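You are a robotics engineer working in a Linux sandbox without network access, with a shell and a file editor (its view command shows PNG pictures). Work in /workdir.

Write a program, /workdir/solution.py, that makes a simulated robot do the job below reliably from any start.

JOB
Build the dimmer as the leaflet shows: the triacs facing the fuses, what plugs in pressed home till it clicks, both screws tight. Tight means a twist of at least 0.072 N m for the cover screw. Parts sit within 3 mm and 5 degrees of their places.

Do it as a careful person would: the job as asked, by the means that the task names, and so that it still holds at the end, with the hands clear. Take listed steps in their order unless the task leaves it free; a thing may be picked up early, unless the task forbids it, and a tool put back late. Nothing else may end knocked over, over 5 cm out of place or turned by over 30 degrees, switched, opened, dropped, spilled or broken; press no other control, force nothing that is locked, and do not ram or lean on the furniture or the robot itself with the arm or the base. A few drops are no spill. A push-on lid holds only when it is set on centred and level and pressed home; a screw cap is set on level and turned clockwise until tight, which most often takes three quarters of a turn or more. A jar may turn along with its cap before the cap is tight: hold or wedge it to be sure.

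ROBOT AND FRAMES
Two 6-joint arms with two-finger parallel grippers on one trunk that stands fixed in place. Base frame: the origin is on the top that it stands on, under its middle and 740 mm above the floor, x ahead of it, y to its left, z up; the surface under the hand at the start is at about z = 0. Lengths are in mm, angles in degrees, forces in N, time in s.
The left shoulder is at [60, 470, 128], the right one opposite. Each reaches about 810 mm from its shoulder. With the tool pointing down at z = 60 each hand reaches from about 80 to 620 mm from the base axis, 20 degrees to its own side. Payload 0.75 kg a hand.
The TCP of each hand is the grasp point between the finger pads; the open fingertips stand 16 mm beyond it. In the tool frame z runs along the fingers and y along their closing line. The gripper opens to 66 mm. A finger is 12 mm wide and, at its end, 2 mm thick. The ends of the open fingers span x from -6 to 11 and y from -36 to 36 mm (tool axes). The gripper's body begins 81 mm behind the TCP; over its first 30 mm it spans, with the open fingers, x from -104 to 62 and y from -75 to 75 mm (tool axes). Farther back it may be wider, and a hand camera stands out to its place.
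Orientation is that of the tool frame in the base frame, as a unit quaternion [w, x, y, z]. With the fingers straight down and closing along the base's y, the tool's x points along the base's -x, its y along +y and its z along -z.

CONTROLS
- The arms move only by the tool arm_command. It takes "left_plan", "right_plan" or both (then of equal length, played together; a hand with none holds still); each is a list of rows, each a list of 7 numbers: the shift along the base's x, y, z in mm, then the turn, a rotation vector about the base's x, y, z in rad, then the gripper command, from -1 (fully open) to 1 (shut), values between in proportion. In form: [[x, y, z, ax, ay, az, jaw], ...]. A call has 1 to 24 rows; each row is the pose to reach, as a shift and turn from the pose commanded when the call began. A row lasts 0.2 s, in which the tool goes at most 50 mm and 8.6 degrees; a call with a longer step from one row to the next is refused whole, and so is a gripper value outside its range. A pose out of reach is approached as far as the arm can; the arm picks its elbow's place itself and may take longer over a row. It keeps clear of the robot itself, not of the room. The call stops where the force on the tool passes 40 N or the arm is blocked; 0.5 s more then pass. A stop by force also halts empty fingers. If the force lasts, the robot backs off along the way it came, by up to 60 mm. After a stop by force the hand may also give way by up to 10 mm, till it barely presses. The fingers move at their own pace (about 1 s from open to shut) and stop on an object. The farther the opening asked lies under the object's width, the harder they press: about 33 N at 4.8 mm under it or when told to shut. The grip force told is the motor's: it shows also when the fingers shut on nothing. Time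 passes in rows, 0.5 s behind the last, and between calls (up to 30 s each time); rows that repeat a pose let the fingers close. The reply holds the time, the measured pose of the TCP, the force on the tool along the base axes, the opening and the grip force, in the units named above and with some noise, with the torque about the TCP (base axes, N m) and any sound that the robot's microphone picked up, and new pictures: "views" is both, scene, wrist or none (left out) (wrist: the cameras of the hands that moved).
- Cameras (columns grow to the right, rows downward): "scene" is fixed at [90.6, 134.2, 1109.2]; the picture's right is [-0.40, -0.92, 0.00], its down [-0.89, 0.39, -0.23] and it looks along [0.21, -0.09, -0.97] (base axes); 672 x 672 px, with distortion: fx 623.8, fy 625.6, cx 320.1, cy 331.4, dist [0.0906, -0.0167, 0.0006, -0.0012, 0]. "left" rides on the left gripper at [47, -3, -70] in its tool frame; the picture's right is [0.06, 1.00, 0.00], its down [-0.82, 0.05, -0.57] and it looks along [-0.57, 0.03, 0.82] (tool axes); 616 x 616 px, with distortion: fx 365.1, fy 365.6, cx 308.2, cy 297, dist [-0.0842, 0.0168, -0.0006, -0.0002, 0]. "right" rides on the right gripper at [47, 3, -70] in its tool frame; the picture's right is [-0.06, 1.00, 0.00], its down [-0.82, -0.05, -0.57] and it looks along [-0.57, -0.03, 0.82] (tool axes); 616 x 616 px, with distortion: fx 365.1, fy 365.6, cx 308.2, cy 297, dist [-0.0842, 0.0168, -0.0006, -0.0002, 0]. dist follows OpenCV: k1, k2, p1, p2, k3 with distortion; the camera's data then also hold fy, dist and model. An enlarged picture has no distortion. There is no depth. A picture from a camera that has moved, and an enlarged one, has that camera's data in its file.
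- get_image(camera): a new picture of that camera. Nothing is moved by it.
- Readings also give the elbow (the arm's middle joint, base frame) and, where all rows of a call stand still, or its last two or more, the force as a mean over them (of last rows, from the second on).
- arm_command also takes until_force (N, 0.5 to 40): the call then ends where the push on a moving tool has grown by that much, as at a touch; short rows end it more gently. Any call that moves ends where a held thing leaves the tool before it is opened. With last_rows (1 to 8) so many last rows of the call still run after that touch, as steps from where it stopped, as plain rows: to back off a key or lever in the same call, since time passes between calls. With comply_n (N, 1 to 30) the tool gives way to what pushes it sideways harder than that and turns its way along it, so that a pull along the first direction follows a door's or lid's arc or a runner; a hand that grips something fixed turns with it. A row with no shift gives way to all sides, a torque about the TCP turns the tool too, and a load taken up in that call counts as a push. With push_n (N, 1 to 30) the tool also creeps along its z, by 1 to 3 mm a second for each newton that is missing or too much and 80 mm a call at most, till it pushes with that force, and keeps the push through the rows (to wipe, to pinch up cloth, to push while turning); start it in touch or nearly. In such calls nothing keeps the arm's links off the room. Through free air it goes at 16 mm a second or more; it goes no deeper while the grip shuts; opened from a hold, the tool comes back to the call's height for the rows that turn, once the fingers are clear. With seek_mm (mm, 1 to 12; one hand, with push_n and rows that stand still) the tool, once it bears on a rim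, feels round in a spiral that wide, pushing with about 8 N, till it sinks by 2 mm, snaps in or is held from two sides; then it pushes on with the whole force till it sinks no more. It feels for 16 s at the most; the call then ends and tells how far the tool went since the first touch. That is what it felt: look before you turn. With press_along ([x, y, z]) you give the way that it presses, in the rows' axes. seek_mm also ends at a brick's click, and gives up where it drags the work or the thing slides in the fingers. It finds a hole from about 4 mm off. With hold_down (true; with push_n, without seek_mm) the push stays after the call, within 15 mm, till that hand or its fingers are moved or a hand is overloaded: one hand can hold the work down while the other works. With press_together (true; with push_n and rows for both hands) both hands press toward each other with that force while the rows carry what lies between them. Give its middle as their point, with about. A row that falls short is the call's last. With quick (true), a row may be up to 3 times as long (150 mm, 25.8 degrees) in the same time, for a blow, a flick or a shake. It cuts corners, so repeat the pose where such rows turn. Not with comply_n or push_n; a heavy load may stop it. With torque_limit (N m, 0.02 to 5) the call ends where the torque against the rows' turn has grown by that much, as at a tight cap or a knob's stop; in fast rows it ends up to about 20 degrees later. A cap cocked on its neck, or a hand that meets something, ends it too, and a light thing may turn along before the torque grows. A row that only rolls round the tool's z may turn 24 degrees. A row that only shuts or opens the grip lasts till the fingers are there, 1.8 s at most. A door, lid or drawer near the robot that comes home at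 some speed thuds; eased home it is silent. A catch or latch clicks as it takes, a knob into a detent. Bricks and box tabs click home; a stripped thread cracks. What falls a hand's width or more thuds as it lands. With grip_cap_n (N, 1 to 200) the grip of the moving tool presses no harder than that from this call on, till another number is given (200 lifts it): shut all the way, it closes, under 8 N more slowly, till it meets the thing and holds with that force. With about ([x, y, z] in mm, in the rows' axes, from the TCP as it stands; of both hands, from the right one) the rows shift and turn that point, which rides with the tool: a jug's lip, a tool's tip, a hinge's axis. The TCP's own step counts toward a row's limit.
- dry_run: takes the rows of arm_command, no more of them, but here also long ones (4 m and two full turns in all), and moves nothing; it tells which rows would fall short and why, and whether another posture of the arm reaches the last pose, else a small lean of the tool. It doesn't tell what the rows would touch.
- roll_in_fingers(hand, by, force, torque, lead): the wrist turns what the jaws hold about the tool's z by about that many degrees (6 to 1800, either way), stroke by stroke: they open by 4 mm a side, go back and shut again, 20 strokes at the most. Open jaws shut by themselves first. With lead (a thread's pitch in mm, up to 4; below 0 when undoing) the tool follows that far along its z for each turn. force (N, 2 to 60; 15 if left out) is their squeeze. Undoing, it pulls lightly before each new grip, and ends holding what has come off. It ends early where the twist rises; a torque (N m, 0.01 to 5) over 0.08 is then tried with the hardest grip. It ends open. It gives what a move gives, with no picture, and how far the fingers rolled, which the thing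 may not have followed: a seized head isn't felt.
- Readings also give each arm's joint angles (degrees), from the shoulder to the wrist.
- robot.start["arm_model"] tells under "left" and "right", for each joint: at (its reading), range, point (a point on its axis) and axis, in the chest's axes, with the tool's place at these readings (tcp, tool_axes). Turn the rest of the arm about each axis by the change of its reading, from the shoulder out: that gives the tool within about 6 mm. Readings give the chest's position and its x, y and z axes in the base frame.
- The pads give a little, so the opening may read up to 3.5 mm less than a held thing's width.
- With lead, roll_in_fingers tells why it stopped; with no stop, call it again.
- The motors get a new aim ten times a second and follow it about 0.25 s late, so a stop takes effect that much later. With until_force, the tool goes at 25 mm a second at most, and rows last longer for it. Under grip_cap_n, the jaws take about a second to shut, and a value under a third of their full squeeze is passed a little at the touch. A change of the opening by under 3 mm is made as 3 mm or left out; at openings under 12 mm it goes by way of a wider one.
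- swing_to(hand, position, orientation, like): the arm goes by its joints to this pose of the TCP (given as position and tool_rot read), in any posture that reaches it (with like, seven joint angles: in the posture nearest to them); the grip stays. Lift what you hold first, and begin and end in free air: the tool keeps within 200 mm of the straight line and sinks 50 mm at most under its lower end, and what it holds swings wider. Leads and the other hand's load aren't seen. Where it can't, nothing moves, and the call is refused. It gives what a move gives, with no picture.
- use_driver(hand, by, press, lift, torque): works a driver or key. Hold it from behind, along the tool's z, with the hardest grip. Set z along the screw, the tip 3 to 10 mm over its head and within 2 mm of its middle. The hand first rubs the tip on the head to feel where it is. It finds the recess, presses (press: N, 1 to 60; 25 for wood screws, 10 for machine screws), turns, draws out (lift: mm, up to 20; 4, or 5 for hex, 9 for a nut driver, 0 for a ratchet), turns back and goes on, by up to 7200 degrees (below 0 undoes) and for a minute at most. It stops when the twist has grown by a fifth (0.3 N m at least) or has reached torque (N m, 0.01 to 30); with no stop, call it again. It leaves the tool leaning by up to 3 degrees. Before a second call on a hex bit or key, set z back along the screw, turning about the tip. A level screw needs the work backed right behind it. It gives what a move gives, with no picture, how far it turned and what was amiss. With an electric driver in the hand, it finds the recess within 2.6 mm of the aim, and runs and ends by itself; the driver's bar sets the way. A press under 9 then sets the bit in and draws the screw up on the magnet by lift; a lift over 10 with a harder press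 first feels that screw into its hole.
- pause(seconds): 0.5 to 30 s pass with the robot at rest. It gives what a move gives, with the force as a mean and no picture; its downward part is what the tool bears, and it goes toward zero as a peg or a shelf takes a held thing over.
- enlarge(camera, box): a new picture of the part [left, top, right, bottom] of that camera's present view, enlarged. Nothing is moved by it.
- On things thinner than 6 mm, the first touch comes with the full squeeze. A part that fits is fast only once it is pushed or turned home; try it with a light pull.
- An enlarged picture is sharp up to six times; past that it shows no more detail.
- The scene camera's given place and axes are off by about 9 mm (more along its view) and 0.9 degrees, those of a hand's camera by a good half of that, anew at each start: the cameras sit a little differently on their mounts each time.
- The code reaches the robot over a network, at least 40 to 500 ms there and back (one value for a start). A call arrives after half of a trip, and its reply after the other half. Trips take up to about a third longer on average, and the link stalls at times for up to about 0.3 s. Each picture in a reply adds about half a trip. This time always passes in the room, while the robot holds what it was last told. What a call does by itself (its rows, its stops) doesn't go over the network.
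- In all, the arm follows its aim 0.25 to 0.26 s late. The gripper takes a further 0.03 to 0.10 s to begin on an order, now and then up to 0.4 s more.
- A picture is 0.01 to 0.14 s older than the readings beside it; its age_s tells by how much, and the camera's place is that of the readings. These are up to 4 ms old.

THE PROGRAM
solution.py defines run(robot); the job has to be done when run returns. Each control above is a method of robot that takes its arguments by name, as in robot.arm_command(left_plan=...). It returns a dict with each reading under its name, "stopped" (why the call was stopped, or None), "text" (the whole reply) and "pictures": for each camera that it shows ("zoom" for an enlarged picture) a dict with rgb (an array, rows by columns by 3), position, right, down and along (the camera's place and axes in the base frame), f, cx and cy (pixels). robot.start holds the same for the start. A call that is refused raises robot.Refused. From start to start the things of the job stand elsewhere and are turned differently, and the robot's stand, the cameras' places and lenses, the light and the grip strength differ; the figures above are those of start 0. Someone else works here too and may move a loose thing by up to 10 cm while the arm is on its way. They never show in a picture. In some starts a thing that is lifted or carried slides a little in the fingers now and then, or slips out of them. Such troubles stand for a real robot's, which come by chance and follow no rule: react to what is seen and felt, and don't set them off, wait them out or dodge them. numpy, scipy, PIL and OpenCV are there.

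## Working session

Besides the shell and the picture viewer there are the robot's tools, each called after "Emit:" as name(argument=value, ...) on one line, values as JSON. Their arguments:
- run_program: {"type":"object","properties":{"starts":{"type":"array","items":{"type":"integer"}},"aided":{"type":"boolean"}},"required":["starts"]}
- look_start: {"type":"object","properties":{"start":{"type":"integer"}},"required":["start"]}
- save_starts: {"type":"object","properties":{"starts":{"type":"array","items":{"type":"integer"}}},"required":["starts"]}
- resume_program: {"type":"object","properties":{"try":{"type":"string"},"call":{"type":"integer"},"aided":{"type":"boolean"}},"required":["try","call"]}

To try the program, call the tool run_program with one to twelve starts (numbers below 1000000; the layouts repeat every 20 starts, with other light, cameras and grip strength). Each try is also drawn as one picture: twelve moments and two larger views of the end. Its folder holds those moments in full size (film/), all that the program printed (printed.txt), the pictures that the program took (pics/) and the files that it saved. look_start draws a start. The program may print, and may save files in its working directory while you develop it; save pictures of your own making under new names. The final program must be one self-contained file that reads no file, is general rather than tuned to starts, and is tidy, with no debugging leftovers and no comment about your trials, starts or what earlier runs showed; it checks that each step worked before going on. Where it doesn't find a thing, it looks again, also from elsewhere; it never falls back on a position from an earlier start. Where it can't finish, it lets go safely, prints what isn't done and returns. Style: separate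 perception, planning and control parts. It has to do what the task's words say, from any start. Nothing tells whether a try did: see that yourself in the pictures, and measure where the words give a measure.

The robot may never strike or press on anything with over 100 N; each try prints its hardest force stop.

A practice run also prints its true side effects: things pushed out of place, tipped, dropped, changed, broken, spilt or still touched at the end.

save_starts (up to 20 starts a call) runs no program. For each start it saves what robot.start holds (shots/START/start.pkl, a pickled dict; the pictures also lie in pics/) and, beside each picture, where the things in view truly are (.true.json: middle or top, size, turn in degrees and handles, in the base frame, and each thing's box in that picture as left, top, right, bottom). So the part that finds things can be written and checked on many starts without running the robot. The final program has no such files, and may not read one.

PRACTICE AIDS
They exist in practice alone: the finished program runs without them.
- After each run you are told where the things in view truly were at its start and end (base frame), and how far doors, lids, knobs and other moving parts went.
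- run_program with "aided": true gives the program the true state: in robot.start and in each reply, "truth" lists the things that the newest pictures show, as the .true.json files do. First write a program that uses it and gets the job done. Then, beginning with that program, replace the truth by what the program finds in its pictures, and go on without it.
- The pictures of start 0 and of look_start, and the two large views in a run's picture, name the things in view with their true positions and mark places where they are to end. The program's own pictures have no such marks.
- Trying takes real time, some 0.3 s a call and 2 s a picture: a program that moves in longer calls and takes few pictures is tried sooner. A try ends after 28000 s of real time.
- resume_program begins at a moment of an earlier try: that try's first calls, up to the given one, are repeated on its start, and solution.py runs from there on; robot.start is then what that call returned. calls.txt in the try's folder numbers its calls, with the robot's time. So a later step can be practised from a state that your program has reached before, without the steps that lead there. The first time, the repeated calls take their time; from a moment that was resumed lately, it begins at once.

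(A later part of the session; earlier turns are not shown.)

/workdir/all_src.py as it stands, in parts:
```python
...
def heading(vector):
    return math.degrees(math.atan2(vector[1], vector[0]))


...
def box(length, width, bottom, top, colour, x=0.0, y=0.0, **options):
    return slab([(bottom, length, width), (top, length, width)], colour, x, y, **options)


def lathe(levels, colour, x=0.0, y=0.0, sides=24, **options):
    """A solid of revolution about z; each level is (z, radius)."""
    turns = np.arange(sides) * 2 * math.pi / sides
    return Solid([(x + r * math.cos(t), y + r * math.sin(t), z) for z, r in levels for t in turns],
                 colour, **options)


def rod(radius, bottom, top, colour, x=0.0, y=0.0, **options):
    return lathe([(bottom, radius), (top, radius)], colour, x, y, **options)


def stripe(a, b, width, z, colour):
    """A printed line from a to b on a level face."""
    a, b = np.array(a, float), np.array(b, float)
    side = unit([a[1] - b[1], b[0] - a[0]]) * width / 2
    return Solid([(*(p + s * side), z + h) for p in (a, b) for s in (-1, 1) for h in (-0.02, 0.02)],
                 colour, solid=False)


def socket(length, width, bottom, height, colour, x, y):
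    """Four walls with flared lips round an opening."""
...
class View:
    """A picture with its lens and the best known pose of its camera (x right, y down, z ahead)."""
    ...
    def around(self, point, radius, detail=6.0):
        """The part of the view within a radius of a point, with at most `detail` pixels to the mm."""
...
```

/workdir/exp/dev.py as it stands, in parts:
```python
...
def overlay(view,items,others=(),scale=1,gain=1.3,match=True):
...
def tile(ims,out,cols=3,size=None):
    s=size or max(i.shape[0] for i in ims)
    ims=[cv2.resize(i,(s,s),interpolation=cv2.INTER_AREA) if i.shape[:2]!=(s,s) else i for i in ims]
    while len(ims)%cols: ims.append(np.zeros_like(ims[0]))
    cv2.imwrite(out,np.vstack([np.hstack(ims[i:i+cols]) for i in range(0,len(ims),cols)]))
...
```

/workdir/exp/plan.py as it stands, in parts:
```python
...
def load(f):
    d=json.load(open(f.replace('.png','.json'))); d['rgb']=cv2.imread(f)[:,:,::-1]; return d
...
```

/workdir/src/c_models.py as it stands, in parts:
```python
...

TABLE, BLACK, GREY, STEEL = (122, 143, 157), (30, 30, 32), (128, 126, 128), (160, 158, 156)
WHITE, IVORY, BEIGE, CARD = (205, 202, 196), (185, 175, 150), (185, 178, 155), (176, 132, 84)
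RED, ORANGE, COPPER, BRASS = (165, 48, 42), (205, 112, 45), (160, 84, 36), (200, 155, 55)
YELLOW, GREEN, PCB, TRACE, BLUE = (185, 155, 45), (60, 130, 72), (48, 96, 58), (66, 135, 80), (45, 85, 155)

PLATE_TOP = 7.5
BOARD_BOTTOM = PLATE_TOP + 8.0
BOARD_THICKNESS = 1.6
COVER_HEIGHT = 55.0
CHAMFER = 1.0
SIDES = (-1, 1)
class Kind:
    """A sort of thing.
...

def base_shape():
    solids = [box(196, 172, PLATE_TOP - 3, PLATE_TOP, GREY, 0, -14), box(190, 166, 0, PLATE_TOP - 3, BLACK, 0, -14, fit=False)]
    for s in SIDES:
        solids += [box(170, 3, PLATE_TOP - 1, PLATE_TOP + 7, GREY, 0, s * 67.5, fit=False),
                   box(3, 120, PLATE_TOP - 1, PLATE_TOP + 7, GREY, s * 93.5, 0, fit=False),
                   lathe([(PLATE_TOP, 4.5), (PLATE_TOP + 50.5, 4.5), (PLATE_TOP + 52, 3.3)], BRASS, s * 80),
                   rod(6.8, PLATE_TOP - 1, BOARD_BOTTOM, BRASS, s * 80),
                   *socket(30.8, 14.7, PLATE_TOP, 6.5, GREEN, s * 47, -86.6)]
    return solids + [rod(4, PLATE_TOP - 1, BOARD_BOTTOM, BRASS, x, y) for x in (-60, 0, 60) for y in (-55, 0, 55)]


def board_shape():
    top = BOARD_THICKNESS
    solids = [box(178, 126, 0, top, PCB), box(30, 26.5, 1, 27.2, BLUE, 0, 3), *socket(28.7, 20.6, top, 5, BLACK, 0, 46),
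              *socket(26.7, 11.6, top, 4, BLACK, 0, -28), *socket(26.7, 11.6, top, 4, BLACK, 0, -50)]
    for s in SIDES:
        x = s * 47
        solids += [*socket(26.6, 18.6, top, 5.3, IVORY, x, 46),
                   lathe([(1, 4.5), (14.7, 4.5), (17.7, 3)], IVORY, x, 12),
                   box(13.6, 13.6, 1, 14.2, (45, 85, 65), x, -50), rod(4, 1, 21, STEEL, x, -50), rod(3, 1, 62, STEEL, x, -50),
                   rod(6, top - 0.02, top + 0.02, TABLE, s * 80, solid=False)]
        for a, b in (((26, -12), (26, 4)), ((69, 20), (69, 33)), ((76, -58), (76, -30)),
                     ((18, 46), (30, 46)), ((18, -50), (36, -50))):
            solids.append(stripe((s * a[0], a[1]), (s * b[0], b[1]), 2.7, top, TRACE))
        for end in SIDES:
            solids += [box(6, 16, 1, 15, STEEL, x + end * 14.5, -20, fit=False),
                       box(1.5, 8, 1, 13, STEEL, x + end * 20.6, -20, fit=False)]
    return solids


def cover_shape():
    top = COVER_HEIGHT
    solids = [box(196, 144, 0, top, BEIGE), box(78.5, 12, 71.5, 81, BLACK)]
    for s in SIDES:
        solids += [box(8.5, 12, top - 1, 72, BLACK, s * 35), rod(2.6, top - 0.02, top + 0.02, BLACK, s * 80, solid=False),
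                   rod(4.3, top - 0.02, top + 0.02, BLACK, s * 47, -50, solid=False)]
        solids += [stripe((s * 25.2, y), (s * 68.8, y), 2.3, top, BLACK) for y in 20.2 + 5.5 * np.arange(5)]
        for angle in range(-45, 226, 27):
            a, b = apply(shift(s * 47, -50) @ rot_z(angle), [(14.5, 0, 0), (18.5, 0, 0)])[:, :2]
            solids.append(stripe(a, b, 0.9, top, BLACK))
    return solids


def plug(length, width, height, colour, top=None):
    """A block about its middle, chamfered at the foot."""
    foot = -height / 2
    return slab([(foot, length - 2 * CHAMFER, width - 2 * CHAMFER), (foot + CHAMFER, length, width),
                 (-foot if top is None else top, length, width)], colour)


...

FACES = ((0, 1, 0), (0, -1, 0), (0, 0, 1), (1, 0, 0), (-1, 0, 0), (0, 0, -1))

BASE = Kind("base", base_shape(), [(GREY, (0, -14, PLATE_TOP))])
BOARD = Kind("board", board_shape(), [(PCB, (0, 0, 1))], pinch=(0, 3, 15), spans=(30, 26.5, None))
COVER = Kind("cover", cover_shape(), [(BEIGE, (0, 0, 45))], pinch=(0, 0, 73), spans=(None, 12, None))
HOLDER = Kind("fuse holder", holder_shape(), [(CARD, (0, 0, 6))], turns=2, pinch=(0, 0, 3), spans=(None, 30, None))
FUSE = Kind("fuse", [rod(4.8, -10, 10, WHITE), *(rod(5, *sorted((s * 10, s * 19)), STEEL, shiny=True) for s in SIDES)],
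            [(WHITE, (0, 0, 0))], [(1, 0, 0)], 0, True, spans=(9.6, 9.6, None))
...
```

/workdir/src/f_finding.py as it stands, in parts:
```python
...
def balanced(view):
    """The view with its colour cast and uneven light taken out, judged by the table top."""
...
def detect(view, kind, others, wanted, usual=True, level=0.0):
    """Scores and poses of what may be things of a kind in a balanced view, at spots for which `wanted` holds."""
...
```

```bash
cd /workdir && cat src/f_finding.py src/g_calibration.py src/j_arm.py
```

```text
# ======================================================================================
# Perception, part 2: finding things on the table
# ======================================================================================

AREA = np.array([[-40.0, -300.0], [700.0, 640.0]])
PLAN_DETAIL = 2.0


def plan_view(robot, correction):
    """The work area as the scene camera would see it looking straight down, pieced together from enlargements."""
    whole = View(robot.get_image(camera="scene")["pictures"]["scene"], correction)
    eye, size = whole.pose[:3, 3], ((AREA[1] - AREA[0])[::-1] * PLAN_DETAIL).astype(int)
    plan = whole.remade(np.zeros((size[1], size[0], 3), np.uint8), np.ones(2) * PLAN_DETAIL * eye[2],
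                        (AREA[1] - eye[:2])[::-1] * PLAN_DETAIL)
    plan.dist, plan.pose = np.zeros(5), frame(np.array([[0, -1, 0], [-1, 0, 0], [0, 0, -1]]), eye)
    spots = np.array([(x, y, 0.0) for x in np.linspace(20, 620, 25) for y in np.linspace(-220, 580, 33)])
    pixels = whole.project(spots)
    pixels = pixels[whole.contains(pixels)]
    side = whole.size[0] / np.clip(PLAN_DETAIL / whole.scale(spots.mean(0)), 1.5, 6.0)
    corner, stride = pixels.min(0) - 0.05 * side, 0.92 * side
    inside = np.zeros(plan.rgb.shape[:2], np.uint8)
    for cell in np.unique((pixels - corner) // stride, axis=0):
        left, top = map(float, np.clip(corner + cell * stride - 0.04 * side, 0, whole.size - side))
        reply = robot.enlarge(camera="scene", box=[left, top, left + float(side), top + float(side)])
        paste(plan, inside, View(reply["pictures"]["zoom"], correction), whole)
    return plan


def paste(plan, inside, tile, whole):
    """Draws an enlargement into the plan view wherever no other has the spot nearer to its middle."""
    ticks = np.linspace(0.04, 0.96, 40)
    grid = np.stack(np.meshgrid(ticks, ticks), -1) * tile.size
    there = whole.project(whole.pose[:3, 3] + 1000 * tile.rays(grid)).reshape(grid.shape)
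    gain = sample(whole.rgb, there).mean((0, 1)) / np.maximum(sample(tile.rgb, grid).mean((0, 1)), 1.0)
    corners = np.array([(0, 0), (1, 0), (1, 1), (0, 1)]) * (tile.size - 1)
    warp = cv2.getPerspectiveTransform(np.float32(corners), np.float32(plan.project(tile.on_level(corners, 0.0))))
    x, y = np.meshgrid(*(np.minimum(np.arange(n), np.arange(n)[::-1]) for n in tile.size))
    depth = cv2.warpPerspective(np.clip(np.minimum(x, y) - 2, 0, 255).astype(np.uint8), warp, plan.size)
    better = depth > inside
    inside[better] = depth[better]
    plan.rgb[better] = cv2.warpPerspective(np.clip(tile.rgb * gain, 0, 255).astype(np.uint8), warp, plan.size)[better]


def balanced(view):
    """The view with its colour cast and uneven light taken out, judged by the table top."""
    shrink = min(1.0, 0.25 / view.scale(view.on_level(view.size / 2, 0.0)[0]))
    tones = tone(cv2.resize(view.rgb, None, fx=shrink, fy=shrink, interpolation=cv2.INTER_AREA))
    light, hue = tones.mean(2), np.dstack([tones @ WARMTH, tones @ (-0.5, 1.0, -0.5)])
    plausible = (light > 4.1) & (np.abs(hue - (-0.22, 0.02)) < (0.2, 0.07)).all(2)
    if plausible.mean() < 0.03:
        return view
    edges = [np.arange(-0.45, 0.0, 0.01), np.arange(-0.06, 0.1, 0.01)]
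    votes = cv2.GaussianBlur(np.histogram2d(*hue[plausible].T, edges)[0], (0, 0), 2.0)
    usual = np.array([edge[k] for edge, k in zip(edges, np.unravel_index(votes.argmax(), votes.shape))])
    expected, table = usual, np.median(tones[plausible], axis=0)
    for _ in range(4):
        bare = (plausible & (np.abs(hue - expected) < (0.05, 0.03)).all(2) & (light > table.mean(-1) - 0.25))
        weight = cv2.GaussianBlur(bare.astype(np.float32), (0, 0), 12)[..., None] + 1e-3
        table = (cv2.GaussianBlur(tones * bare[..., None], (0, 0), 12) + 1e-3 * table) / weight
        expected = np.dstack([table @ WARMTH, table @ (-0.5, 1.0, -0.5)])
    gain = cv2.resize(np.float32(TABLE / (np.exp(table) - 18.0)), view.size)
    return view.remade(cv2.multiply(view.rgb, gain, dtype=cv2.CV_8U), view.focal, view.centre)


def mismatch(rgb, colour, dimmest=0.45, brightest=1.35):
    """How unlike a colour the pixels are, allowing for light and shade."""
    colour = np.asarray(colour, np.float32)
    gain = np.clip(rgb.sum(-1, dtype=np.float32) / colour.sum(-1), dimmest, brightest)
    return np.linalg.norm(tone(rgb) - tone(colour * gain[..., None]), axis=-1)


def shows(rgb, colour, shiny=False):
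    """Which pixels of a balanced picture show this colour rather than the table."""
    dark = np.sum(colour, axis=-1) < 110
    unlike = mismatch(rgb, colour, np.where(dark, 0.0, np.where(shiny, 0.25, 0.5)), np.where(dark | shiny, 2.0, 1.5))
    return unlike < np.minimum(0.3, mismatch(rgb, TABLE, 0.35))


def coverage(view, kind, pose, others):
    """How well a thing's colours fill its outline at a pose and stay within it (0 to 1)."""
    pixels = view.project(apply(pose, kind.corners))
    low, high = pixels.min(0), pixels.max(0)
    grid = np.stack(np.meshgrid(*np.linspace(low - (high - low) / 6, high + (high - low) / 6, 40).T), -1)
    _, colour, shiny, owner = cast(view.pose[:3, 3], view.rays(grid), [(kind.solids, pose), *others])
    seen, framed = sample(view.rgb, grid).reshape(-1, 3), view.contains(grid).ravel()
    own, bare = (owner == 0) & framed, (owner < 0) & framed
    spilt = np.any([shows(seen[bare], key) for key, _ in kind.keys], axis=0).sum()
    filled = shows(seen[own], colour[own], shiny[own]).sum()
    return filled / max(own.sum() + spilt / 2, 200)


def colour_spots(view, colour, size, level, limit):
    """Points at a level where the picture has a patch of a colour and of about a size, the clearest first."""
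    small = view.around(view.on_level(view.size / 2, level)[0], 1e4, 7.0 / size)
    mask = shows(small.rgb, colour).astype(np.float32)
    patch = cv2.GaussianBlur(mask, (0, 0), 3.0) - 0.8 * cv2.GaussianBlur(mask, (0, 0), 8.0)
    rows, columns = np.nonzero((patch > 0.1) & (patch == cv2.dilate(patch, np.ones((9, 9)))))
    order = np.argsort(-patch[rows, columns])[:limit]
    return small.on_level(np.c_[columns, rows][order], level) if len(order) else []


RESTING = spread((6, 6, 0.1), (0.15, 0.15, 10))


def swung(poses, angles):
    return [frame(rot_z(angle)[:3, :3] @ pose[:3, :3], pose[:3, 3]) for pose in poses for angle in angles]


def track(view, kind, guess, others, reach, swing=6.0, sigma=RESTING, drop=0.0):
    """Measures a resting thing that is within `reach` mm of a guess (and `drop` mm in height)."""
    view = view.around(guess[:3, 3], kind.radius + reach)
    pose, step, scale = guess, reach / 4, view.scale(guess[:3, 3])
    if kind.turns == 0 and abs(guess[2, 2]) > 0.9:
        swing, sigma = 0.0, np.r_[sigma[:5], 1e-3]
    while True:
        trials = swung(slides(pose, np.eye(3), 4 * step, step), np.unique(np.linspace(-swing, swing, 5)))
        trials = [moved(trial, height * UP) for trial in trials for height in np.unique(np.linspace(-drop, drop, 3))]
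        pose, _ = search_edges(view, kind.solids, pose, trials, max(1.5, 0.8 * step * scale), others)
        if step * scale < 3.0:
            return fit_edges(view, kind.solids, pose, sigma, others, 4.0)
        step, swing, drop = step / 3, swing / 2, drop / 2


def recognise(view, kind, rest, key_point, spot, others):
    """The likeliest pose of a thing that lies in a given way with its key colour at a spot, and its score."""
    step = max(1.5, kind.radius / 16)
    view = view.around(spot, 2 * kind.radius, 3.0 / step)
    upright = abs(rest[2, 2]) > 0.9
    period = 360 // kind.turns if upright and kind.turns else 1 if upright else 180 if kind.flips else 360
    rated = []
    for yaw in range(0, period, 30):
        poses = [moved(pose, (spot - apply(pose, key_point)) * (1, 1, 0))
                 for pose in swung([rest], (yaw - 10, yaw, yaw + 10))]
        trials = [trial for pose in poses for trial in slides(pose, np.eye(3), 3 * step, step)]
        pose, score = search_edges(view, kind.solids, poses[1], trials, 2.2, others)
        rated.append((score * coverage(view, kind, pose, others), pose))
    best = (0.0, rest)
    for score, pose in sorted(rated, key=lambda pair: -pair[0])[:3]:
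        if score > 0.1:
            fit = track(view, kind, pose, others, 2 * step)
            best = max(best, (math.sqrt(fit.quality) * coverage(view, kind, fit.pose, others), fit.pose),
                       key=lambda pair: pair[0])
    return best


def detect(view, kind, others, wanted, usual=True, level=0.0):
    """Scores and poses of what may be things of a kind in a balanced view, at spots for which `wanted` holds."""
    found = []
    for colour, key_point in kind.keys[:1 if usual else None]:
        rests = [moved(rest, level * UP) for rest in kind.rests[:1 if usual else None]]
        for spot in colour_spots(view, colour, kind.patch, apply(rests[0], key_point)[2], 14):
            if wanted(spot):
                found.append(max((recognise(view, kind, rest, key_point, spot, others) for rest in rests),
                                 key=lambda pair: pair[0]))
    return sorted(found, key=lambda pair: -pair[0])


# ======================================================================================
# Perception, part 3: where the arm and its camera truly are
# ======================================================================================

OFFSET_SPREAD = np.array([0.6, 0.8, 0.8, 3.0, 3.0, 3.0])
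MOUNT_SPREAD = spread(4.5, 0.35)


def whitener(information, floor):
    """The matrix that scales the errors of a fit to unit spread, trusting it no further than a floor."""
    covariance = np.linalg.inv(information + np.diag(spread(100, 30) ** -2)) + np.diag(floor ** 2)
    return np.linalg.cholesky(np.linalg.inv(covariance)).T


class Calibration:
    """Estimates the offsets of the joint readings, and of the camera on its mount, from pictures of fixed things."""

    def __init__(self, side, told):
        self.side, self.told = side, told
        self.offsets, self.mount = np.zeros(6), np.eye(4)
        self.fingers, self.sightings = None, []

    def camera(self, readings):
        return forward(self.side, readings + self.offsets) @ self.mount @ self.told

    def see_fingers(self, view, tool, opening):
        """Places the camera on the gripper by a picture of the open fingers; says whether they were found."""
        shape, ticks = finger_shape(opening), np.arange(-13.5, 13.6, 1.5)
        pose, _ = search_edges(view, shape, tool, [tool @ shift(*offset) for offset in itertools.product(ticks, repeat=3)], 5)
        fit = fit_edges(view, shape, pose, MOUNT_SPREAD, reach=8)
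        if fit.quality > 0.5:
            self.fingers = inverse(view.pose) @ fit.pose, whitener(fit.information, spread(0.15, 0.15))
            self.mount = inverse(self.told @ self.fingers[0])
        return fit.quality > 0.5

    def see(self, readings, view, thing, fit):
        """Takes in a sighting of a thing, and renews the estimate and the poses of the things seen so far."""
        self.sightings.append((thing, thing.pose, readings, inverse(fit.pose) @ view.pose,
                               whitener(fit.information, spread(0.2, 0.06))))
        firsts = {thing: pose for thing, pose, *_ in reversed(self.sightings)}

        def errors(values):
            self.offsets, self.mount = values[:6] * OFFSET_SPREAD, from_twist(values[6:12] * MOUNT_SPREAD)
            for (thing, first), (x, y, yaw) in zip(firsts.items(), values[12:].reshape(-1, 3) * thing_spreads):
                thing.pose = moved(first @ rot_z(yaw), (x, y, 0))
            seen, scale = self.fingers
            return np.concatenate([values, scale @ to_twist(self.mount @ self.told @ seen),
                                   *(scale @ to_twist(camera @ inverse(self.camera(readings)) @ thing.pose)
                                     for thing, _, readings, camera, scale in self.sightings)])

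        thing_spreads = np.array([(0.3, 0.3, 0.05) if self.side == "right" else (20, 20, 2)] * len(firsts))
        result = least_squares(errors, np.zeros(12 + 3 * len(firsts)), diff_step=None, x_scale=1.0)
        return errors(result.x)

# ======================================================================================
# Control, part 1: one arm with its gripper and hand camera
# ======================================================================================

FRICTION = np.array([0.2, 0.72, 0.42, 0.3, 0.2, 0.25])
STIFFNESS = np.array([75.0, 300.0, 300.0, 95.0, 125.0, 40.0])
WIDEST = 66.0


class Trouble(Exception):
    """A step did not go as planned; it may be tried again."""


class Arm:
    """Works in true joint angles and poses: the readings, corrected by the calibration.

    FRICTION (degrees) is how far each joint trails its command, STIFFNESS (N m per rad) how it yields to load.
    """

    def __init__(self, robot, side):
        self.robot, self.side = robot, side
        self.offsets, self.mount, self.calibrated = np.zeros(6), np.eye(4), False
        self.jaw, self.heard = -1.0, ""
        self.note(robot.start)
        self.aim = self.read

    def note(self, reply):
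        w, x, y, z = reply[self.side + "_tool_rot"]
        self.read = frame(Rotation.from_quat([x, y, z, w]).as_matrix(), reply[self.side + "_position"])
        self.opening, self.reply = reply[self.side + "_opening"], reply
        self.force = np.array(reply.get(self.side + "_mean force", reply[self.side + "_wrist_force"]))
        self.heard += reply["text"]

    @property
    def joints(self):
        return backward(self.side, self.read) + self.offsets

    @property
    def pose(self):
        return forward(self.side, self.joints)

    def play(self, rows, **options):
        """Runs through joint angles, one set a row."""
        poses = [forward(self.side, joints - self.offsets) for joints in rows]
        calls = math.ceil(len(poses) / 20)
        for part in np.array_split(np.array(poses), calls):
            plan = [[*map(float, pose[:3, 3] - self.aim[:3, 3]), *map(float, to_twist(pose @ inverse(self.aim))[3:]),
                     self.jaw] for pose in part]
            self.note(self.robot.arm_command(**{self.side + "_plan": plan}, **options))
            self.aim = part[-1]
            if self.reply["stopped"]:
                self.aim = self.read
                raise Trouble(self.reply["stopped"])

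    @property
    def aimed(self):
        return backward(self.side, self.aim) + self.offsets

    def paced(self, waypoints, speed=1.0):
        """Rows along straight legs in joint space, each eased in and out."""
        rows = []
        for a, b in zip(waypoints, waypoints[1:]):
            poses = [forward(self.side, a + (b - a) * share) for share in np.linspace(0, 1, 9)]
            steps = np.array([gap(p, q) for p, q in zip(poses, poses[1:])]) / (42.0, 7.6)
            length = max(8 * steps.max(), np.abs(b - a).max() / 10.0) / speed
            if length > 0.02:
                pace = np.ones(math.ceil(length + 1))
                pace[[0, -1]] = 0.5
                rows += [a + (b - a) * share for share in np.cumsum(pace) / pace.sum()]
        return rows

    def travel(self, waypoints, speed=1.0):
        rows = self.paced([self.aimed, *waypoints], speed)
        if rows:
            self.play(rows)

    def solve(self, pose):
        joints = backward(self.side, pose)
        if joints is None:
            raise Trouble("out of reach")
        return joints

    def sinking(self, pose):
        """The way each joint turns as the tool goes down through a pose."""
        return np.sign(self.solve(moved(pose, -UP)) - self.solve(pose) + 1e-4)

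    def approach(self, pose, tolerance=None, via=(), run=7.0):
        """Comes down slowly onto a pose, with the slack of every joint taken up on the same side.

        So approached, the arm trails its command by a repeatable amount, which each pass takes into the aim.
        """
        goal = self.solve(pose)
        start = self.solve(moved(pose, run * UP)) - 2.6 * FRICTION * self.sinking(pose)
        ramp = [start + (goal - start) * share for share in (0.0, 0.2, 0.42, 0.62, 0.8, 0.92, 0.98, 1.0)]
        for _ in range(1 if tolerance is None else 3):
            self.play(self.paced([self.aimed, *via, start]) + ramp)
            self.aim, via = self.read, ()
            if tolerance is None or gap(self.pose, pose)[0] < tolerance:
                break

    def glide(self, pose, step=3.0):
        """Goes straight to a pose at a given number of mm a row."""
        start = forward(self.side, self.aimed)
        distance, angle = gap(start, pose)
        count = math.ceil(max(distance / step, angle / 4.0)) + 1
        shares = np.minimum(np.arange(1, count + 1) / (count - 0.6), 1.0)
        self.play([self.solve(blend(start, pose, share)) for share in shares])

    def press(self, pose, force):
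        """Leans on whatever holds the tool at a pose, straight down with a force in N."""
        joints = self.solve(pose)
        lever = jacobian(self.side, joints)[2] * math.degrees(1e-3)
        start, goal = self.aimed, joints - np.degrees(force * lever / STIFFNESS)
        self.play([start + (goal - start) * share for share in (0.25, 0.5, 0.75, 1.0, 1.0, 1.0)])

    def set_opening(self, opening):
        """Chooses the opening that the fingers take during the next move."""
        self.jaw = float(np.clip(1 - 2 * opening / WIDEST, -1.0, 1.0))

    def grip(self, opening):
        self.set_opening(opening)
        self.play([self.aimed] * 2)

    @property
    def correction(self):
        """What takes the told pose of the hand camera to its true one."""
        return self.pose @ self.mount @ inverse(self.read)

    def look(self):
        reply = self.robot.get_image(camera=self.side)
        return View(reply["pictures"][self.side], self.correction)

    def look_closely(self, view, point, radius):
        """An enlarged picture of the surroundings of a point, which must show in the present view."""
        half = float(np.clip(radius * view.scale(point), view.size[0] / 12, view.size[0] / 2 - 1))
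        x, y = map(float, np.clip(view.project(point), half, view.size - half))
        reply = self.robot.enlarge(camera=self.side, box=[x - half, y - half, x + half, y + half])
        return View(reply["pictures"]["zoom"], self.correction)
```

```bash
cd /workdir && cat exp/dev.py exp/e12.py && ls exp runs shots bak
```

```text
import sys,json,glob,pickle,os
def _load(names=None):
    src=''.join(open(f).read() for f in sorted(glob.glob('/workdir/src/[a-y]_*.py')))
    exec(compile(src,'/workdir/all_src.py','exec'),globals())
    open('/workdir/all_src.py','w').write(src)
_load()
np.set_printoptions(precision=2,suppress=True,linewidth=170)
def loadpic(f):
    d=json.load(open(f.replace('.png','.json'))); d['rgb']=cv2.imread(f)[:,:,::-1].copy(); return d
def overlay(view,items,others=(),scale=1,gain=1.3,match=True):
    im=cv2.resize(np.clip(view.rgb[:,:,::-1]*float(gain),0,255).astype(np.uint8),None,fx=scale,fy=scale,interpolation=cv2.INTER_CUBIC)
    for k,(s,p) in enumerate(items):
        o=Outline(view,s,p,list(others)+[it for j,it in enumerate(items) if j!=k],spacing=4,limit=2500)
        if not len(o.points): continue
        px,n,off,found=o.match(view,p,2.0)
        for u,f,d in zip(px,found,off):
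            cv2.circle(im,(int(((u[0]+.5)*scale-.5)*16),int(((u[1]+.5)*scale-.5)*16)),14,(0,255,0) if f and abs(d)<1.2 else (255,0,255),-1,cv2.LINE_AA,4)
    return im
def tile(ims,out,cols=3,size=None):
    s=size or max(i.shape[0] for i in ims)
    ims=[cv2.resize(i,(s,s),interpolation=cv2.INTER_AREA) if i.shape[:2]!=(s,s) else i for i in ims]
    while len(ims)%cols: ims.append(np.zeros_like(ims[0]))
    cv2.imwrite(out,np.vstack([np.hstack(ims[i:i+cols]) for i in range(0,len(ims),cols)]))
def qm(q): return Rotation.from_quat([q[1],q[2],q[3],q[0]]).as_matrix()
def tw(T):
    t=to_twist(T); return np.r_[t[:3],np.degrees(t[3:])]
def loadplan(f):
    d=pickle.load(open(f,'rb')); v=View.__new__(View); v.rgb=cv2.imdecode(d['rgb'],1); v.focal,v.centre,v.pose,v.dist,v._tones=d['focal'],d['centre'],d['pose'],np.zeros(5),{}; v.size=np.array(v.rgb.shape[1::-1]); return v
def grid(ims,out,cols,scale=1):
    ims=[cv2.resize(i,None,fx=scale,fy=scale,interpolation=cv2.INTER_AREA) for i in ims]
    while len(ims)%cols: ims.append(np.zeros_like(ims[0]))
    cv2.imwrite(out,np.vstack([np.hstack(ims[i:i+cols]) for i in range(0,len(ims),cols)]))
def truth(s): return json.load(open(f'/workdir/shots/{s%20}/pics/000_scene.true.json'))['things']
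class Thing:
    def __init__(s,kind,pose): s.kind,s.pose=kind,pose
def looking(told,point,distance,rotation):
    ray=rotation[:3,:3]@told[:3,:3]@unit((0,-0.25,1))
    return frame(rotation[:3,:3],point-distance*ray-rotation[:3,:3]@told[:3,3])
def run(robot):
    import pickle
    np.set_printoptions(precision=2,suppress=True,linewidth=170)
    log=open('log.txt','w'); P=lambda *a:print(*a,file=log,flush=True)
    a=Arm(robot,'left'); v=View(robot.start['pictures']['left'])
    cal=Calibration('left',inverse(a.read)@v.pose); P(cal.see_fingers(v,a.read,a.opening),to_twist(cal.mount))
    base=Thing(BASE,shift(365,205)@rot_z(-90)); LOOSE=spread(15,4)
    def look(point,dist,roll,lr,lt):
        az=heading(point[:2]-SHOULDERS['left'][:2])
        T=looking(cal.told,point,dist,rot_z(az)@rot_x(lt)@rot_y(-lr)@rot_z(roll)@rot_y(180))
        q=backward('left',T)
        if not allowed(q): P('no',roll,lr,lt); return None
        a.mount=cal.mount; a.offsets=cal.offsets
        a.travel([q]); a.play([a.aimed]); return a.look()
    for i,args in enumerate([(270,0,15,0),(260,70,30,0),(260,130,0,0),(240,60,0,-30),(240,0,-15,0),(240,-70,10,25),(250,-130,20,0),(230,0,45,0)]):
        v=look(np.array([380,200,10.]),*args); fing=[(finger_shape(a.opening),a.pose)]
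        if v is None: continue
        fit=track(v,BASE,base.pose,fing,48 if i<1 else 16,8,LOOSE,16 if i<1 else 4)
        fit=fit_edges(v,BASE.solids,fit.pose,LOOSE,fing,6); fit=fit_edges(v,BASE.solids,fit.pose,LOOSE,fing,4)
        if fit.quality>.5: cal.see(backward('left',a.read),v,base,fit)
        P(fit.quality,cal.offsets)
    Z=[]
    for name,p in [('screw',(398,347,3)),('triac',(329,383,9)),('fuse',(332,456,8)),('choke',(222,264,6)),('relay',(134,330,10)),('terminal',(150,230,7)),('cap',(203,120,6)),('knob',(299,58,9))]:
        p=np.array(p,float)
        for args in[(175,0,20,0),(175,-70,0,25),(175,-150,20,0),(175,70,0,-25),(175,0,-10,0)]:
            if name in('screw','triac','fuse'): args=(230,)+args[1:]
            try: v=look(p,*args)
            except Trouble as e: P(e); continue
            if v is None: continue
            z=a.look_closely(v,p,55 if name=='fuse' else 20 if name=='screw' else 35); Z.append((name,z.rgb,z.focal,z.centre,z.pose,a.pose))
    pickle.dump(Z,open('zoom.pkl','wb'))
    a.set_opening(0); TT=[]
    for x,y in[(130,275),(240,180),(240,430),(200,10),(330,-20),(150,-80)]:
        for lean in (0,):
            az=heading(np.array([x,y])-SHOULDERS['left'][:2]); T=shift(x,y,16)@rot_z(az)@rot_y(180)
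            try:
                q=a.aimed; up=backward('left',moved(a.pose,(0,0,max(0,110-a.pose[2,3])))); a.travel([up,a.solve(moved(T,(0,0,95)))])
                a.approach(moved(T,(0,0,6)),1.0); r=[]
                for k in range(7):
                    a.glide(moved(T,(0,0,4-2*k)),1.0); r.append((a.pose[2,3],a.force[2],backward('left',a.read)))
                P(x,y,np.array([u[:2] for u in r]).T); TT.append(r); a.glide(moved(T,(0,0,30)),15)
            except Trouble as e: P(e)
    pickle.dump((TT,cal.offsets,cal.told,cal.fingers,[s[2:] for s in cal.sightings],base.pose),open('touch.pkl','wb'))
bak:
src_1844

exp:
bundle.py
dev.py
e1.py
e10.py
e11.py
e12.py
e2.py
e3.py
e4.py
e5.py
e6.py
e7.py
e8.py
e9.py
lib0.py
plan.py
t_cal.py
t_cal2.py
t_cal3.py
t_cal4.py
t_cal5.py
t_cov.py
t_cov2.py
t_detect.py
t_model.py

runs:
002_start0
003_start0
004_start0
005_start0
006_start0
007_start0
007_start2
007_start9
008_start0
008_start2
009_start0
009_start20
009_start40
010_start20
010_start40
011_start20
012_start1
012_start12
012_start13
012_start14
012_start18
012_start2
012_start3
012_start8
013_start20
014_start20
015_start20
015_start23
015_start26
016_start20
017_start20

shots:
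0
1
10
11
12
13
14
15
16
17
18
19
2
3
4
5
6
7
8
9
```

View /workdir/start0/pics/000_scene.png

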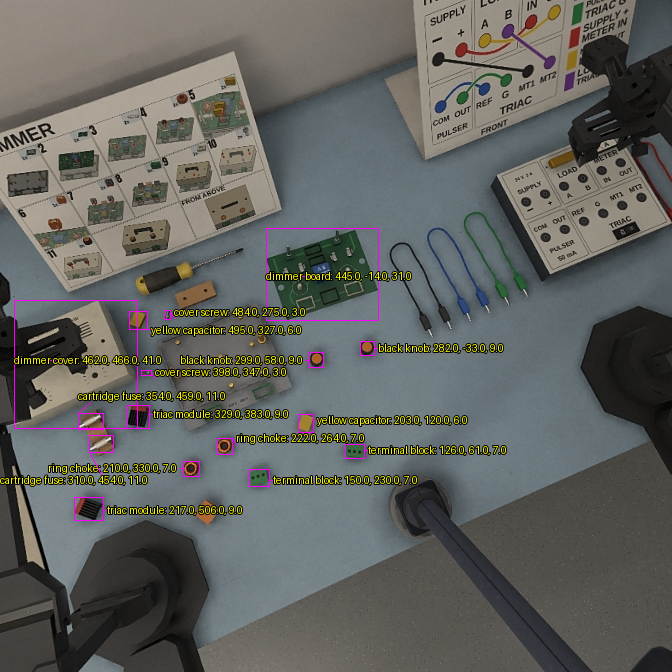

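```bash
cd /workdir && ls pics | head -50; ls shots/0/pics; cat shots/0/pics/000_scene.true.json | head -c 3000; ls runs/017_start20; cat runs/017_start20/calls.txt | head -20
```

```text
000_left.json
000_left.png
000_left.true.json
000_right.json
000_right.png
000_right.true.json
000_scene.json
000_scene.png
000_scene.true.json
{"time_s": 0.0, "things": [{"name": "dimmer board", "centre": [445.0, -14.0, 31.0], "size": [178.0, 126.0, 62.0], "yaw": 86.0, "tilt": 0, "foot_top_z": [0.0, 62.0], "box": [266, 228, 378, 320]}, {"name": "ring choke", "centre": [222.0, 264.0, 7.0], "size": [26.0, 25.0, 13.0], "yaw": -60.0, "tilt": 0, "foot_top_z": [0.0, 13.0], "box": [217, 438, 232, 454]}, {"name": "ring choke", "centre": [210.0, 330.0, 7.0], "size": [26.0, 25.0, 13.0], "yaw": -109.0, "tilt": 0, "foot_top_z": [0.0, 13.0], "box": [183, 461, 199, 476]}, {"name": "dimmer cover", "centre": [462.0, 466.0, 41.0], "size": [196.0, 144.0, 81.0], "yaw": -88.0, "tilt": 0, "foot_top_z": [0.0, 81.0], "box": [14, 300, 137, 428]}, {"name": "cartridge fuse", "centre": [310.0, 454.0, 11.0], "size": [38.0, 10.0, 10.0], "yaw": -84.0, "tilt": 6, "foot_top_z": [5.0, 17.0], "box": [89, 435, 113, 452]}, {"name": "triac module", "centre": [217.0, 506.0, 9.0], "size": [26.0, 18.0, 34.0], "yaw": -43.0, "tilt": 90, "foot_top_z": [0.0, 18.0], "box": [74, 497, 103, 520]}, {"name": "yellow capacitor", "centre": [203.0, 120.0, 6.0], "size": [26.0, 11.0, 20.0], "yaw": 137.0, "tilt": 90, "foot_top_z": [0.0, 11.0], "box": [298, 414, 313, 432]}, {"name": "terminal block", "centre": [150.0, 230.0, 7.0], "size": [30.0, 14.0, 21.0], "yaw": 82.0, "tilt": 90, "foot_top_z": [0.0, 14.0], "box": [249, 469, 269, 486]}, {"name": "black knob", "centre": [282.0, -33.0, 9.0], "size": [25.0, 25.0, 18.0], "yaw": 52.0, "tilt":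 0, "foot_top_z": [0.0, 18.0], "box": [360, 341, 374, 355]}, {"name": "cover screw", "centre": [398.0, 347.0, 3.0], "size": [9.0, 9.0, 16.0], "yaw": 127.0, "tilt": 78, "foot_top_z": [-4.0, 11.0], "box": [141, 370, 151, 375]}, {"name": "cartridge fuse", "centre": [354.0, 459.0, 11.0], "size": [38.0, 10.0, 10.0], "yaw": -84.0, "tilt": 6, "foot_top_z": [5.0, 17.0], "box": [78, 413, 103, 429]}, {"name": "triac module", "centre": [329.0, 383.0, 9.0], "size": [26.0, 18.0, 34.0], "yaw": -122.0, "tilt": 90, "foot_top_z": [0.0, 18.0], "box": [127, 405, 149, 428]}, {"name": "yellow capacitor", "centre": [495.0, 327.0, 6.0], "size": [26.0, 11.0, 20.0], "yaw": -44.0, "tilt": 90, "foot_top_z": [0.0, 11.0], "box": [129, 311, 147, 329]}, {"name": "terminal block", "centre": [126.0, 61.0, 7.0], "size": [30.0, 14.0, 21.0], "yaw": -120.0, "tilt": 90, "foot_top_z": [0.0, 14.0], "box": [345, 444, 364, 458]}, {"name": "black knob", "centre": [299.0, 58.0, 9.0], "size": [25.0, 25.0, 18.0], "yaw": -83.0, "tilt": 0, "foot_top_z": [0.0, 18.0], "box": [309, 352, 323, 367]}, {"name": "cover screw", "centre": [484.0, 275.0, 3.0], "size": [9.0, 9.0, 16.0], "yaw": 21.0, "tilt": 78, "foot_top_z": [-4.0, 11.0], "box": [164, 310, 170, 319]}]}calls.txt
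film
film.png
log.txt
pics
printed.txt
solution.py
touch.pkl
zoom.pkl
1 2.6 s arm_command
2 3.5 s arm_command
3 3.8 s get_image
4 7.5 s arm_command
5 8.4 s arm_command
6 8.7 s get_image
7 12.2 s arm_command
8 13.1 s arm_command
9 13.4 s get_image
10 17.1 s arm_command
11 18.1 s arm_command
12 18.3 s get_image
13 21.6 s arm_command
14 22.5 s arm_command
15 22.8 s get_image
16 26.5 s arm_command
17 27.4 s arm_command
18 27.8 s get_image
19 31.3 s arm_command
20 32.4 s arm_command
```

```bash
cd /workdir && cp -r src bak/src_1920 && python3 - <<'E'
import re
s=open('src/c_models.py').read()
s=s.replace('''PLATE_TOP = 7.5
BOARD_BOTTOM = PLATE_TOP + 8.0
BOARD_THICKNESS = 1.6
COVER_HEIGHT = 55.0''','''PLATE_TOP = 8.0
BOARD_BOTTOM = PLATE_TOP + 7.0
BOARD_THICKNESS = 1.6
COVER_HEIGHT = 54.0''')
a=s.index('def base_shape'); b=s.index('def board_shape')
s=s[:a]+'''def base_shape():
    top = PLATE_TOP
    solids = [box(196, 172, top - 3, top, GREY, 0, -14), box(195, 171, 0, top - 3, GREY, 0, -14, fit=False)]
    for s in SIDES:
        solids += [box(170, 3.3, top - 1, top + 5, GREY, 0, s * 67.2, fit=False),
                   box(3.3, 120, top - 1, top + 5, GREY, s * 93.2, 0, fit=False),
                   lathe([(top, 4.5), (top + 48.5, 4.5), (top + 50, 3.3)], BRASS, s * 80),
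                   rod(6.8, top - 1, BOARD_BOTTOM, BRASS, s * 80),
                   *socket(30.6, 14.6, top, 6, GREEN, s * 47, -86.9)]
    return solids + [rod(4, top - 1, BOARD_BOTTOM, BRASS, x, y) for x in (-60, 0, 60) for y in (-55, 0, 55)]


'''+s[b:]
a=s.index('def cover_shape'); b=s.index('def plug(')
s=s[:a]+'''def cover_shape():
    top = COVER_HEIGHT
    solids = [box(196, 144, 0, top, BEIGE), box(78, 12.5, 72, 81, BLACK)]
    for s in SIDES:
        solids += [box(8, 12.5, top - 1, 72, BLACK, s * 35), rod(2.85, top - 0.02, top + 0.02, BLACK, s * 80, solid=False),
                   rod(4.3, top - 0.02, top + 0.02, BLACK, s * 47, -50, solid=False)]
        solids += [stripe((s * 25.2, y), (s * 68.8, y), 2.9, top, BLACK) for y in 20.2 + 5.5 * np.arange(5)]
    return solids


'''+s[b:]
s=s.replace('''FACES = (''','''def block_shape():
    return [box(70, 30, 0, 10, CARD), *(rod(2.6, 9.98, 10.02, BLACK, s * 20, solid=False) for s in SIDES)]


FACES = (''')
s=s.replace('BLACK, GREY, STEEL = (122, 143, 157), (30, 30, 32), (128, 126, 128)','BLACK, GREY, STEEL = (122, 143, 157), (30, 30, 32), (133, 136, 139)')
s=s.replace('(185, 178, 155), (176, 132, 84)','(198, 195, 176), (176, 132, 84)')
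s=s.replace('(48, 96, 58), (66, 135, 80), (45, 85, 155)','(42, 84, 56), (60, 122, 78), (54, 88, 146)')
s=s.replace('[(PCB, (0, 0, 1))], pinch','[(BLUE, (0, 3, 24))], pinch').replace('[(BEIGE, (0, 0, 45))]','[(BLACK, (0, 0, 75))]')
s=s.replace('FUSE = Kind(','BLOCK = Kind("screw block", block_shape(), [(CARD, (0, 0, 10))], turns=2)\nFUSE = Kind(')
open('src/c_models.py','w').write(s)
s=open('src/f_finding.py').read()
a=s.index('AREA = '); b=s.index('def balanced')
s=s[:a]+s[b:]
open('src/f_finding.py','w').write(s)
E
cat > exp/t_base.py <<'E'
from dev import *
import time
ims=[]
for s in range(20):
    d=pickle.load(open(f'shots/{s}/start.pkl','rb'))
    v=balanced(View(d['pictures']['scene'])); t=time.time()
    f=detect(v,BASE,[],lambda p:100<p[0]<600 and abs(p[1])<600)
    print(s,[(round(a,2),p[:2,3].round(),round(heading(p[:,0]))) for a,p in f[:3]],round(time.time()-t,1))
    if f:
        w=v.around(f[0][1][:3,3],130); ims.append(overlay(w,[(BASE.solids,f[0][1])],scale=2))
tile(ims,'/tmp/o.png',5,300)
E
./py exp/t_base.py
```

```text
0 [(np.float64(0.76), array([354., 212.]), -91), (np.float64(0.34), array([ 362., -498.]), 180), (np.float64(0.19), array([410., 501.]), 61)] 0.7
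1 [(np.float64(0.38), array([ 190., -607.]), -120), (np.float64(0.35), array([ 431., -487.]), -180), (np.float64(0.24), array([476., 433.]), -131)] 1.2
2 [(np.float64(0.73), array([379., 161.]), -91), (np.float64(0.3), array([517., 410.]), -90)] 0.5
3 [(np.float64(0.78), array([367., 203.]), -90), (np.float64(0.27), array([521., 414.]), -168), (0.0, array([0., 0.]), 0)] 0.6
4 [(np.float64(0.8), array([378., 226.]), -89), (np.float64(0.33), array([ 439., -495.]), -89), (np.float64(0.18), array([560., 464.]), -134)] 0.8
5 [(np.float64(0.6), array([372., 196.]), -90), (np.float64(0.23), array([548., 432.]), -89), (np.float64(0.2), array([456., 329.]), 102)] 0.9
6 [(np.float64(0.78), array([369., 230.]), -89), (np.float64(0.36), array([ 369., -483.]), -76), (np.float64(0.19), array([452., 448.]), 168)] 0.7
7 [(np.float64(0.63), array([298., 171.]), -90), (np.float64(0.25), array([425., 377.]), 136), (np.float64(0.18), array([584.,  54.]), -36)] 0.6
8 [(np.float64(0.74), array([372., 214.]), -90), (np.float64(0.29), array([ 338., -458.]), 137), (np.float64(0.28), array([518., 468.]), -133)] 0.8
9 [(np.float64(0.78), array([383., 211.]), -90), (np.float64(0.23), array([532., 416.]), -92), (0.0, array([0., 0.]), 0)] 0.6
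10 [(np.float64(0.78), array([379., 232.]), -90), (np.float64(0.25), array([491., 464.]), 95), (0.0, array([0., 0.]), 0)] 0.7
11 [(np.float64(0.78), array([327., 139.]), -89), (np.float64(0.25), array([596., 491.]), -87), (np.float64(0.23), array([452., 357.]), 110)] 1.1
12 [(np.float64(0.75), array([388., 220.]), -90), (np.float64(0.29), array([ 385., -475.]), -72), (np.float64(0.28), array([548., 448.]), 3)] 0.9
13 [(np.float64(0.75), array([390., 207.]), -91), (np.float64(0.3), array([555., 453.]), -90)] 0.6
14 [(np.float64(0.23), array([391., 185.]), 118), (np.float64(0.17), array([509., 459.]), -29), (0.0, array([0., 0.]), 0)] 0.7
15 [(np.float64(0.7), array([307., 177.]), -90), (np.float64(0.31), array([ 598., -391.]), 0), (np.float64(0.31), array([627.,  41.]), -83)] 1.0
16 [(np.float64(0.74), array([315., 155.]), -90), (np.float64(0.23), array([593.,   1.]), -112), (np.float64(0.21), array([381., 451.]), 146)] 0.9
17 [(np.float64(0.73), array([311., 176.]), -89), (np.float64(0.34), array([603.,  49.]), 90), (np.float64(0.24), array([432., 479.]), 95)] 1.3
18 [(np.float64(0.71), array([382., 215.]), -91)] 0.3
19 [(np.float64(0.77), array([339., 153.]), -90), (np.float64(0.24), array([452., 380.]), 20), (np.float64(0.12), array([ 460., -316.]), 78)] 0.8
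```

```bash
cd /workdir && python3 - <<'E'
import pickle
d=pickle.load(open('shots/0/start.pkl','rb'))
print(d.keys()); print(d['text']); 
import json
print(json.dumps(d['arm_model']['left'])[:1500])
E
cat runs/017_start20/log.txt | tail -32; cat runs/017_start20/printed.txt | tail
```

```text
dict_keys(['stopped', 'text', 'clock', 'left_position', 'left_tool_rot', 'left_wrist_force', 'left_moment', 'left_opening', 'left_grasp_force', 'left_joint angles', 'left_elbow', 'right_position', 'right_tool_rot', 'right_wrist_force', 'right_moment', 'right_opening', 'right_grasp_force', 'right_joint angles', 'right_elbow', 'chest position', 'chest axes', 'pictures', 'arm_model'])
clock: 0.0
left_position: [369.8, 410.7, 267.7]
left_tool_rot: [-0.006, 0.001, 1.0, 0.001]
left_wrist_force: [0.0, 0.0, 0.4]
left_moment: [0.0, -0.02, -0.01]
left_opening: 66.0
left_grasp_force: 0.0
left_joint angles: [10.8, -7.5, 0.0, 91.0, 0.1, 97.3, 10.7]
left_elbow: [79.9, 466.2, 432.9]
right_position: [395.4, -469.1, 203.2]
right_tool_rot: [-0.007, -0.002, 1.0, 0.001]
right_wrist_force: [-0.1, 0.4, -0.2]
right_moment: [-0.02, 0.0, 0.02]
right_opening: 66.0
right_grasp_force: 0.0
right_joint angles: [0.1, -3.7, 0.0, 99.2, 0.1, 85.4, -0.2]
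right_elbow: [100.0, -470.1, 431.1]
chest position: [-0.0, 0.0, 128.1]
chest axes: [[1.0, 0.0, 0.0], [0.0, 1.0, 0.0], [0.0, 0.0, 1.0]]
{"at": [10.78, -7.49, 0.0, 90.97, 0.07, 97.28, 10.68], "range": [[-175.0, 175.0], [-104.0, 70.0], [0.0, 0.0], [2.0, 178.0], [-175.0, 175.0], [-105.0, 126.0], [-175.0, 175.0]], "point": [[60.0, 470.0, -48.0], [60.0, 470.0, 0.0], [60.0, 470.0, 0.0], [79.6, 466.3, 305.2], [274.8, 429.1, 328.0], [372.4, 410.5, 339.3], [371.0, 410.6, 234.6]], "axis": [[0.0, 0.0, -1.0], [0.1871, 0.9823, 0.0], [0.0, 0.0, 0.0], [0.1871, 0.9823, 0.0], [-0.976, 0.1859, -0.1137], [0.1872, 0.9823, -0.0013], [0.0132, -0.0012, 0.9999]], "slides": [false, false, false, false, false, false, false], "tcp": [369.8, 410.7, 139.6], "tool_axes": [[-0.9999, 0.0012, 0.0124], [0.0012, 1.0, 0.0012], [-0.0124, 0.0012, -0.9999]]}
True [-9.83  1.11 12.25 -0.01 -0.   -0.  ]
0.5680345572354212 [ 0.03  0.08  0.03 -1.87  1.95 -1.19]
0.6673469387755102 [-0.06  0.77 -0.7  -1.4   1.91 -2.23]
0.5983606557377049 [-0.   -0.08  0.16 -1.53  1.58 -1.57]
0.683083511777302 [ 0.   -0.19  0.18 -1.62  1.84 -1.51]
0.6416464891041163 [ 0.01 -0.11  0.07 -1.65  1.89 -1.41]
0.6421471172962226 [ 0.03 -0.15  0.1  -1.69  1.93 -1.21]
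0.7411504424778761 [ 0.02 -0.1   0.03 -1.74  1.97 -1.38]
no 0 45 0
stopped in row 2 (left hand): the force on the tool passed its limit at 45 N (the readings are from after the stop); the commanded pose is now the measured one
240 180 [[20.54 18.94 16.56 16.04 16.04 16.03 16.03]
 [ 3.5   3.    2.5   9.7  18.   23.   28.1 ]]
stopped in row 4 (left hand): the force on the tool passed its limit at 45 N (the readings are from after the stop); the commanded pose is now the measured one
200 10 [[20.32 18.34 16.34 16.34 16.32 16.31 16.31]
 [ 2.3   2.2   6.5  10.1  13.7  16.9  19.5 ]]
330 -20 [[19.64 19.62 17.27 16.77 16.18 16.18 16.08]
 [-0.4   1.8   0.4   0.7   5.8   5.6  12.2 ]]
150 -80 [[20.41 19.79 17.41 16.5  16.5  16.5  16.48]
 [ 2.3   3.    2.1   5.7   9.5  11.6  15.4 ]]
```

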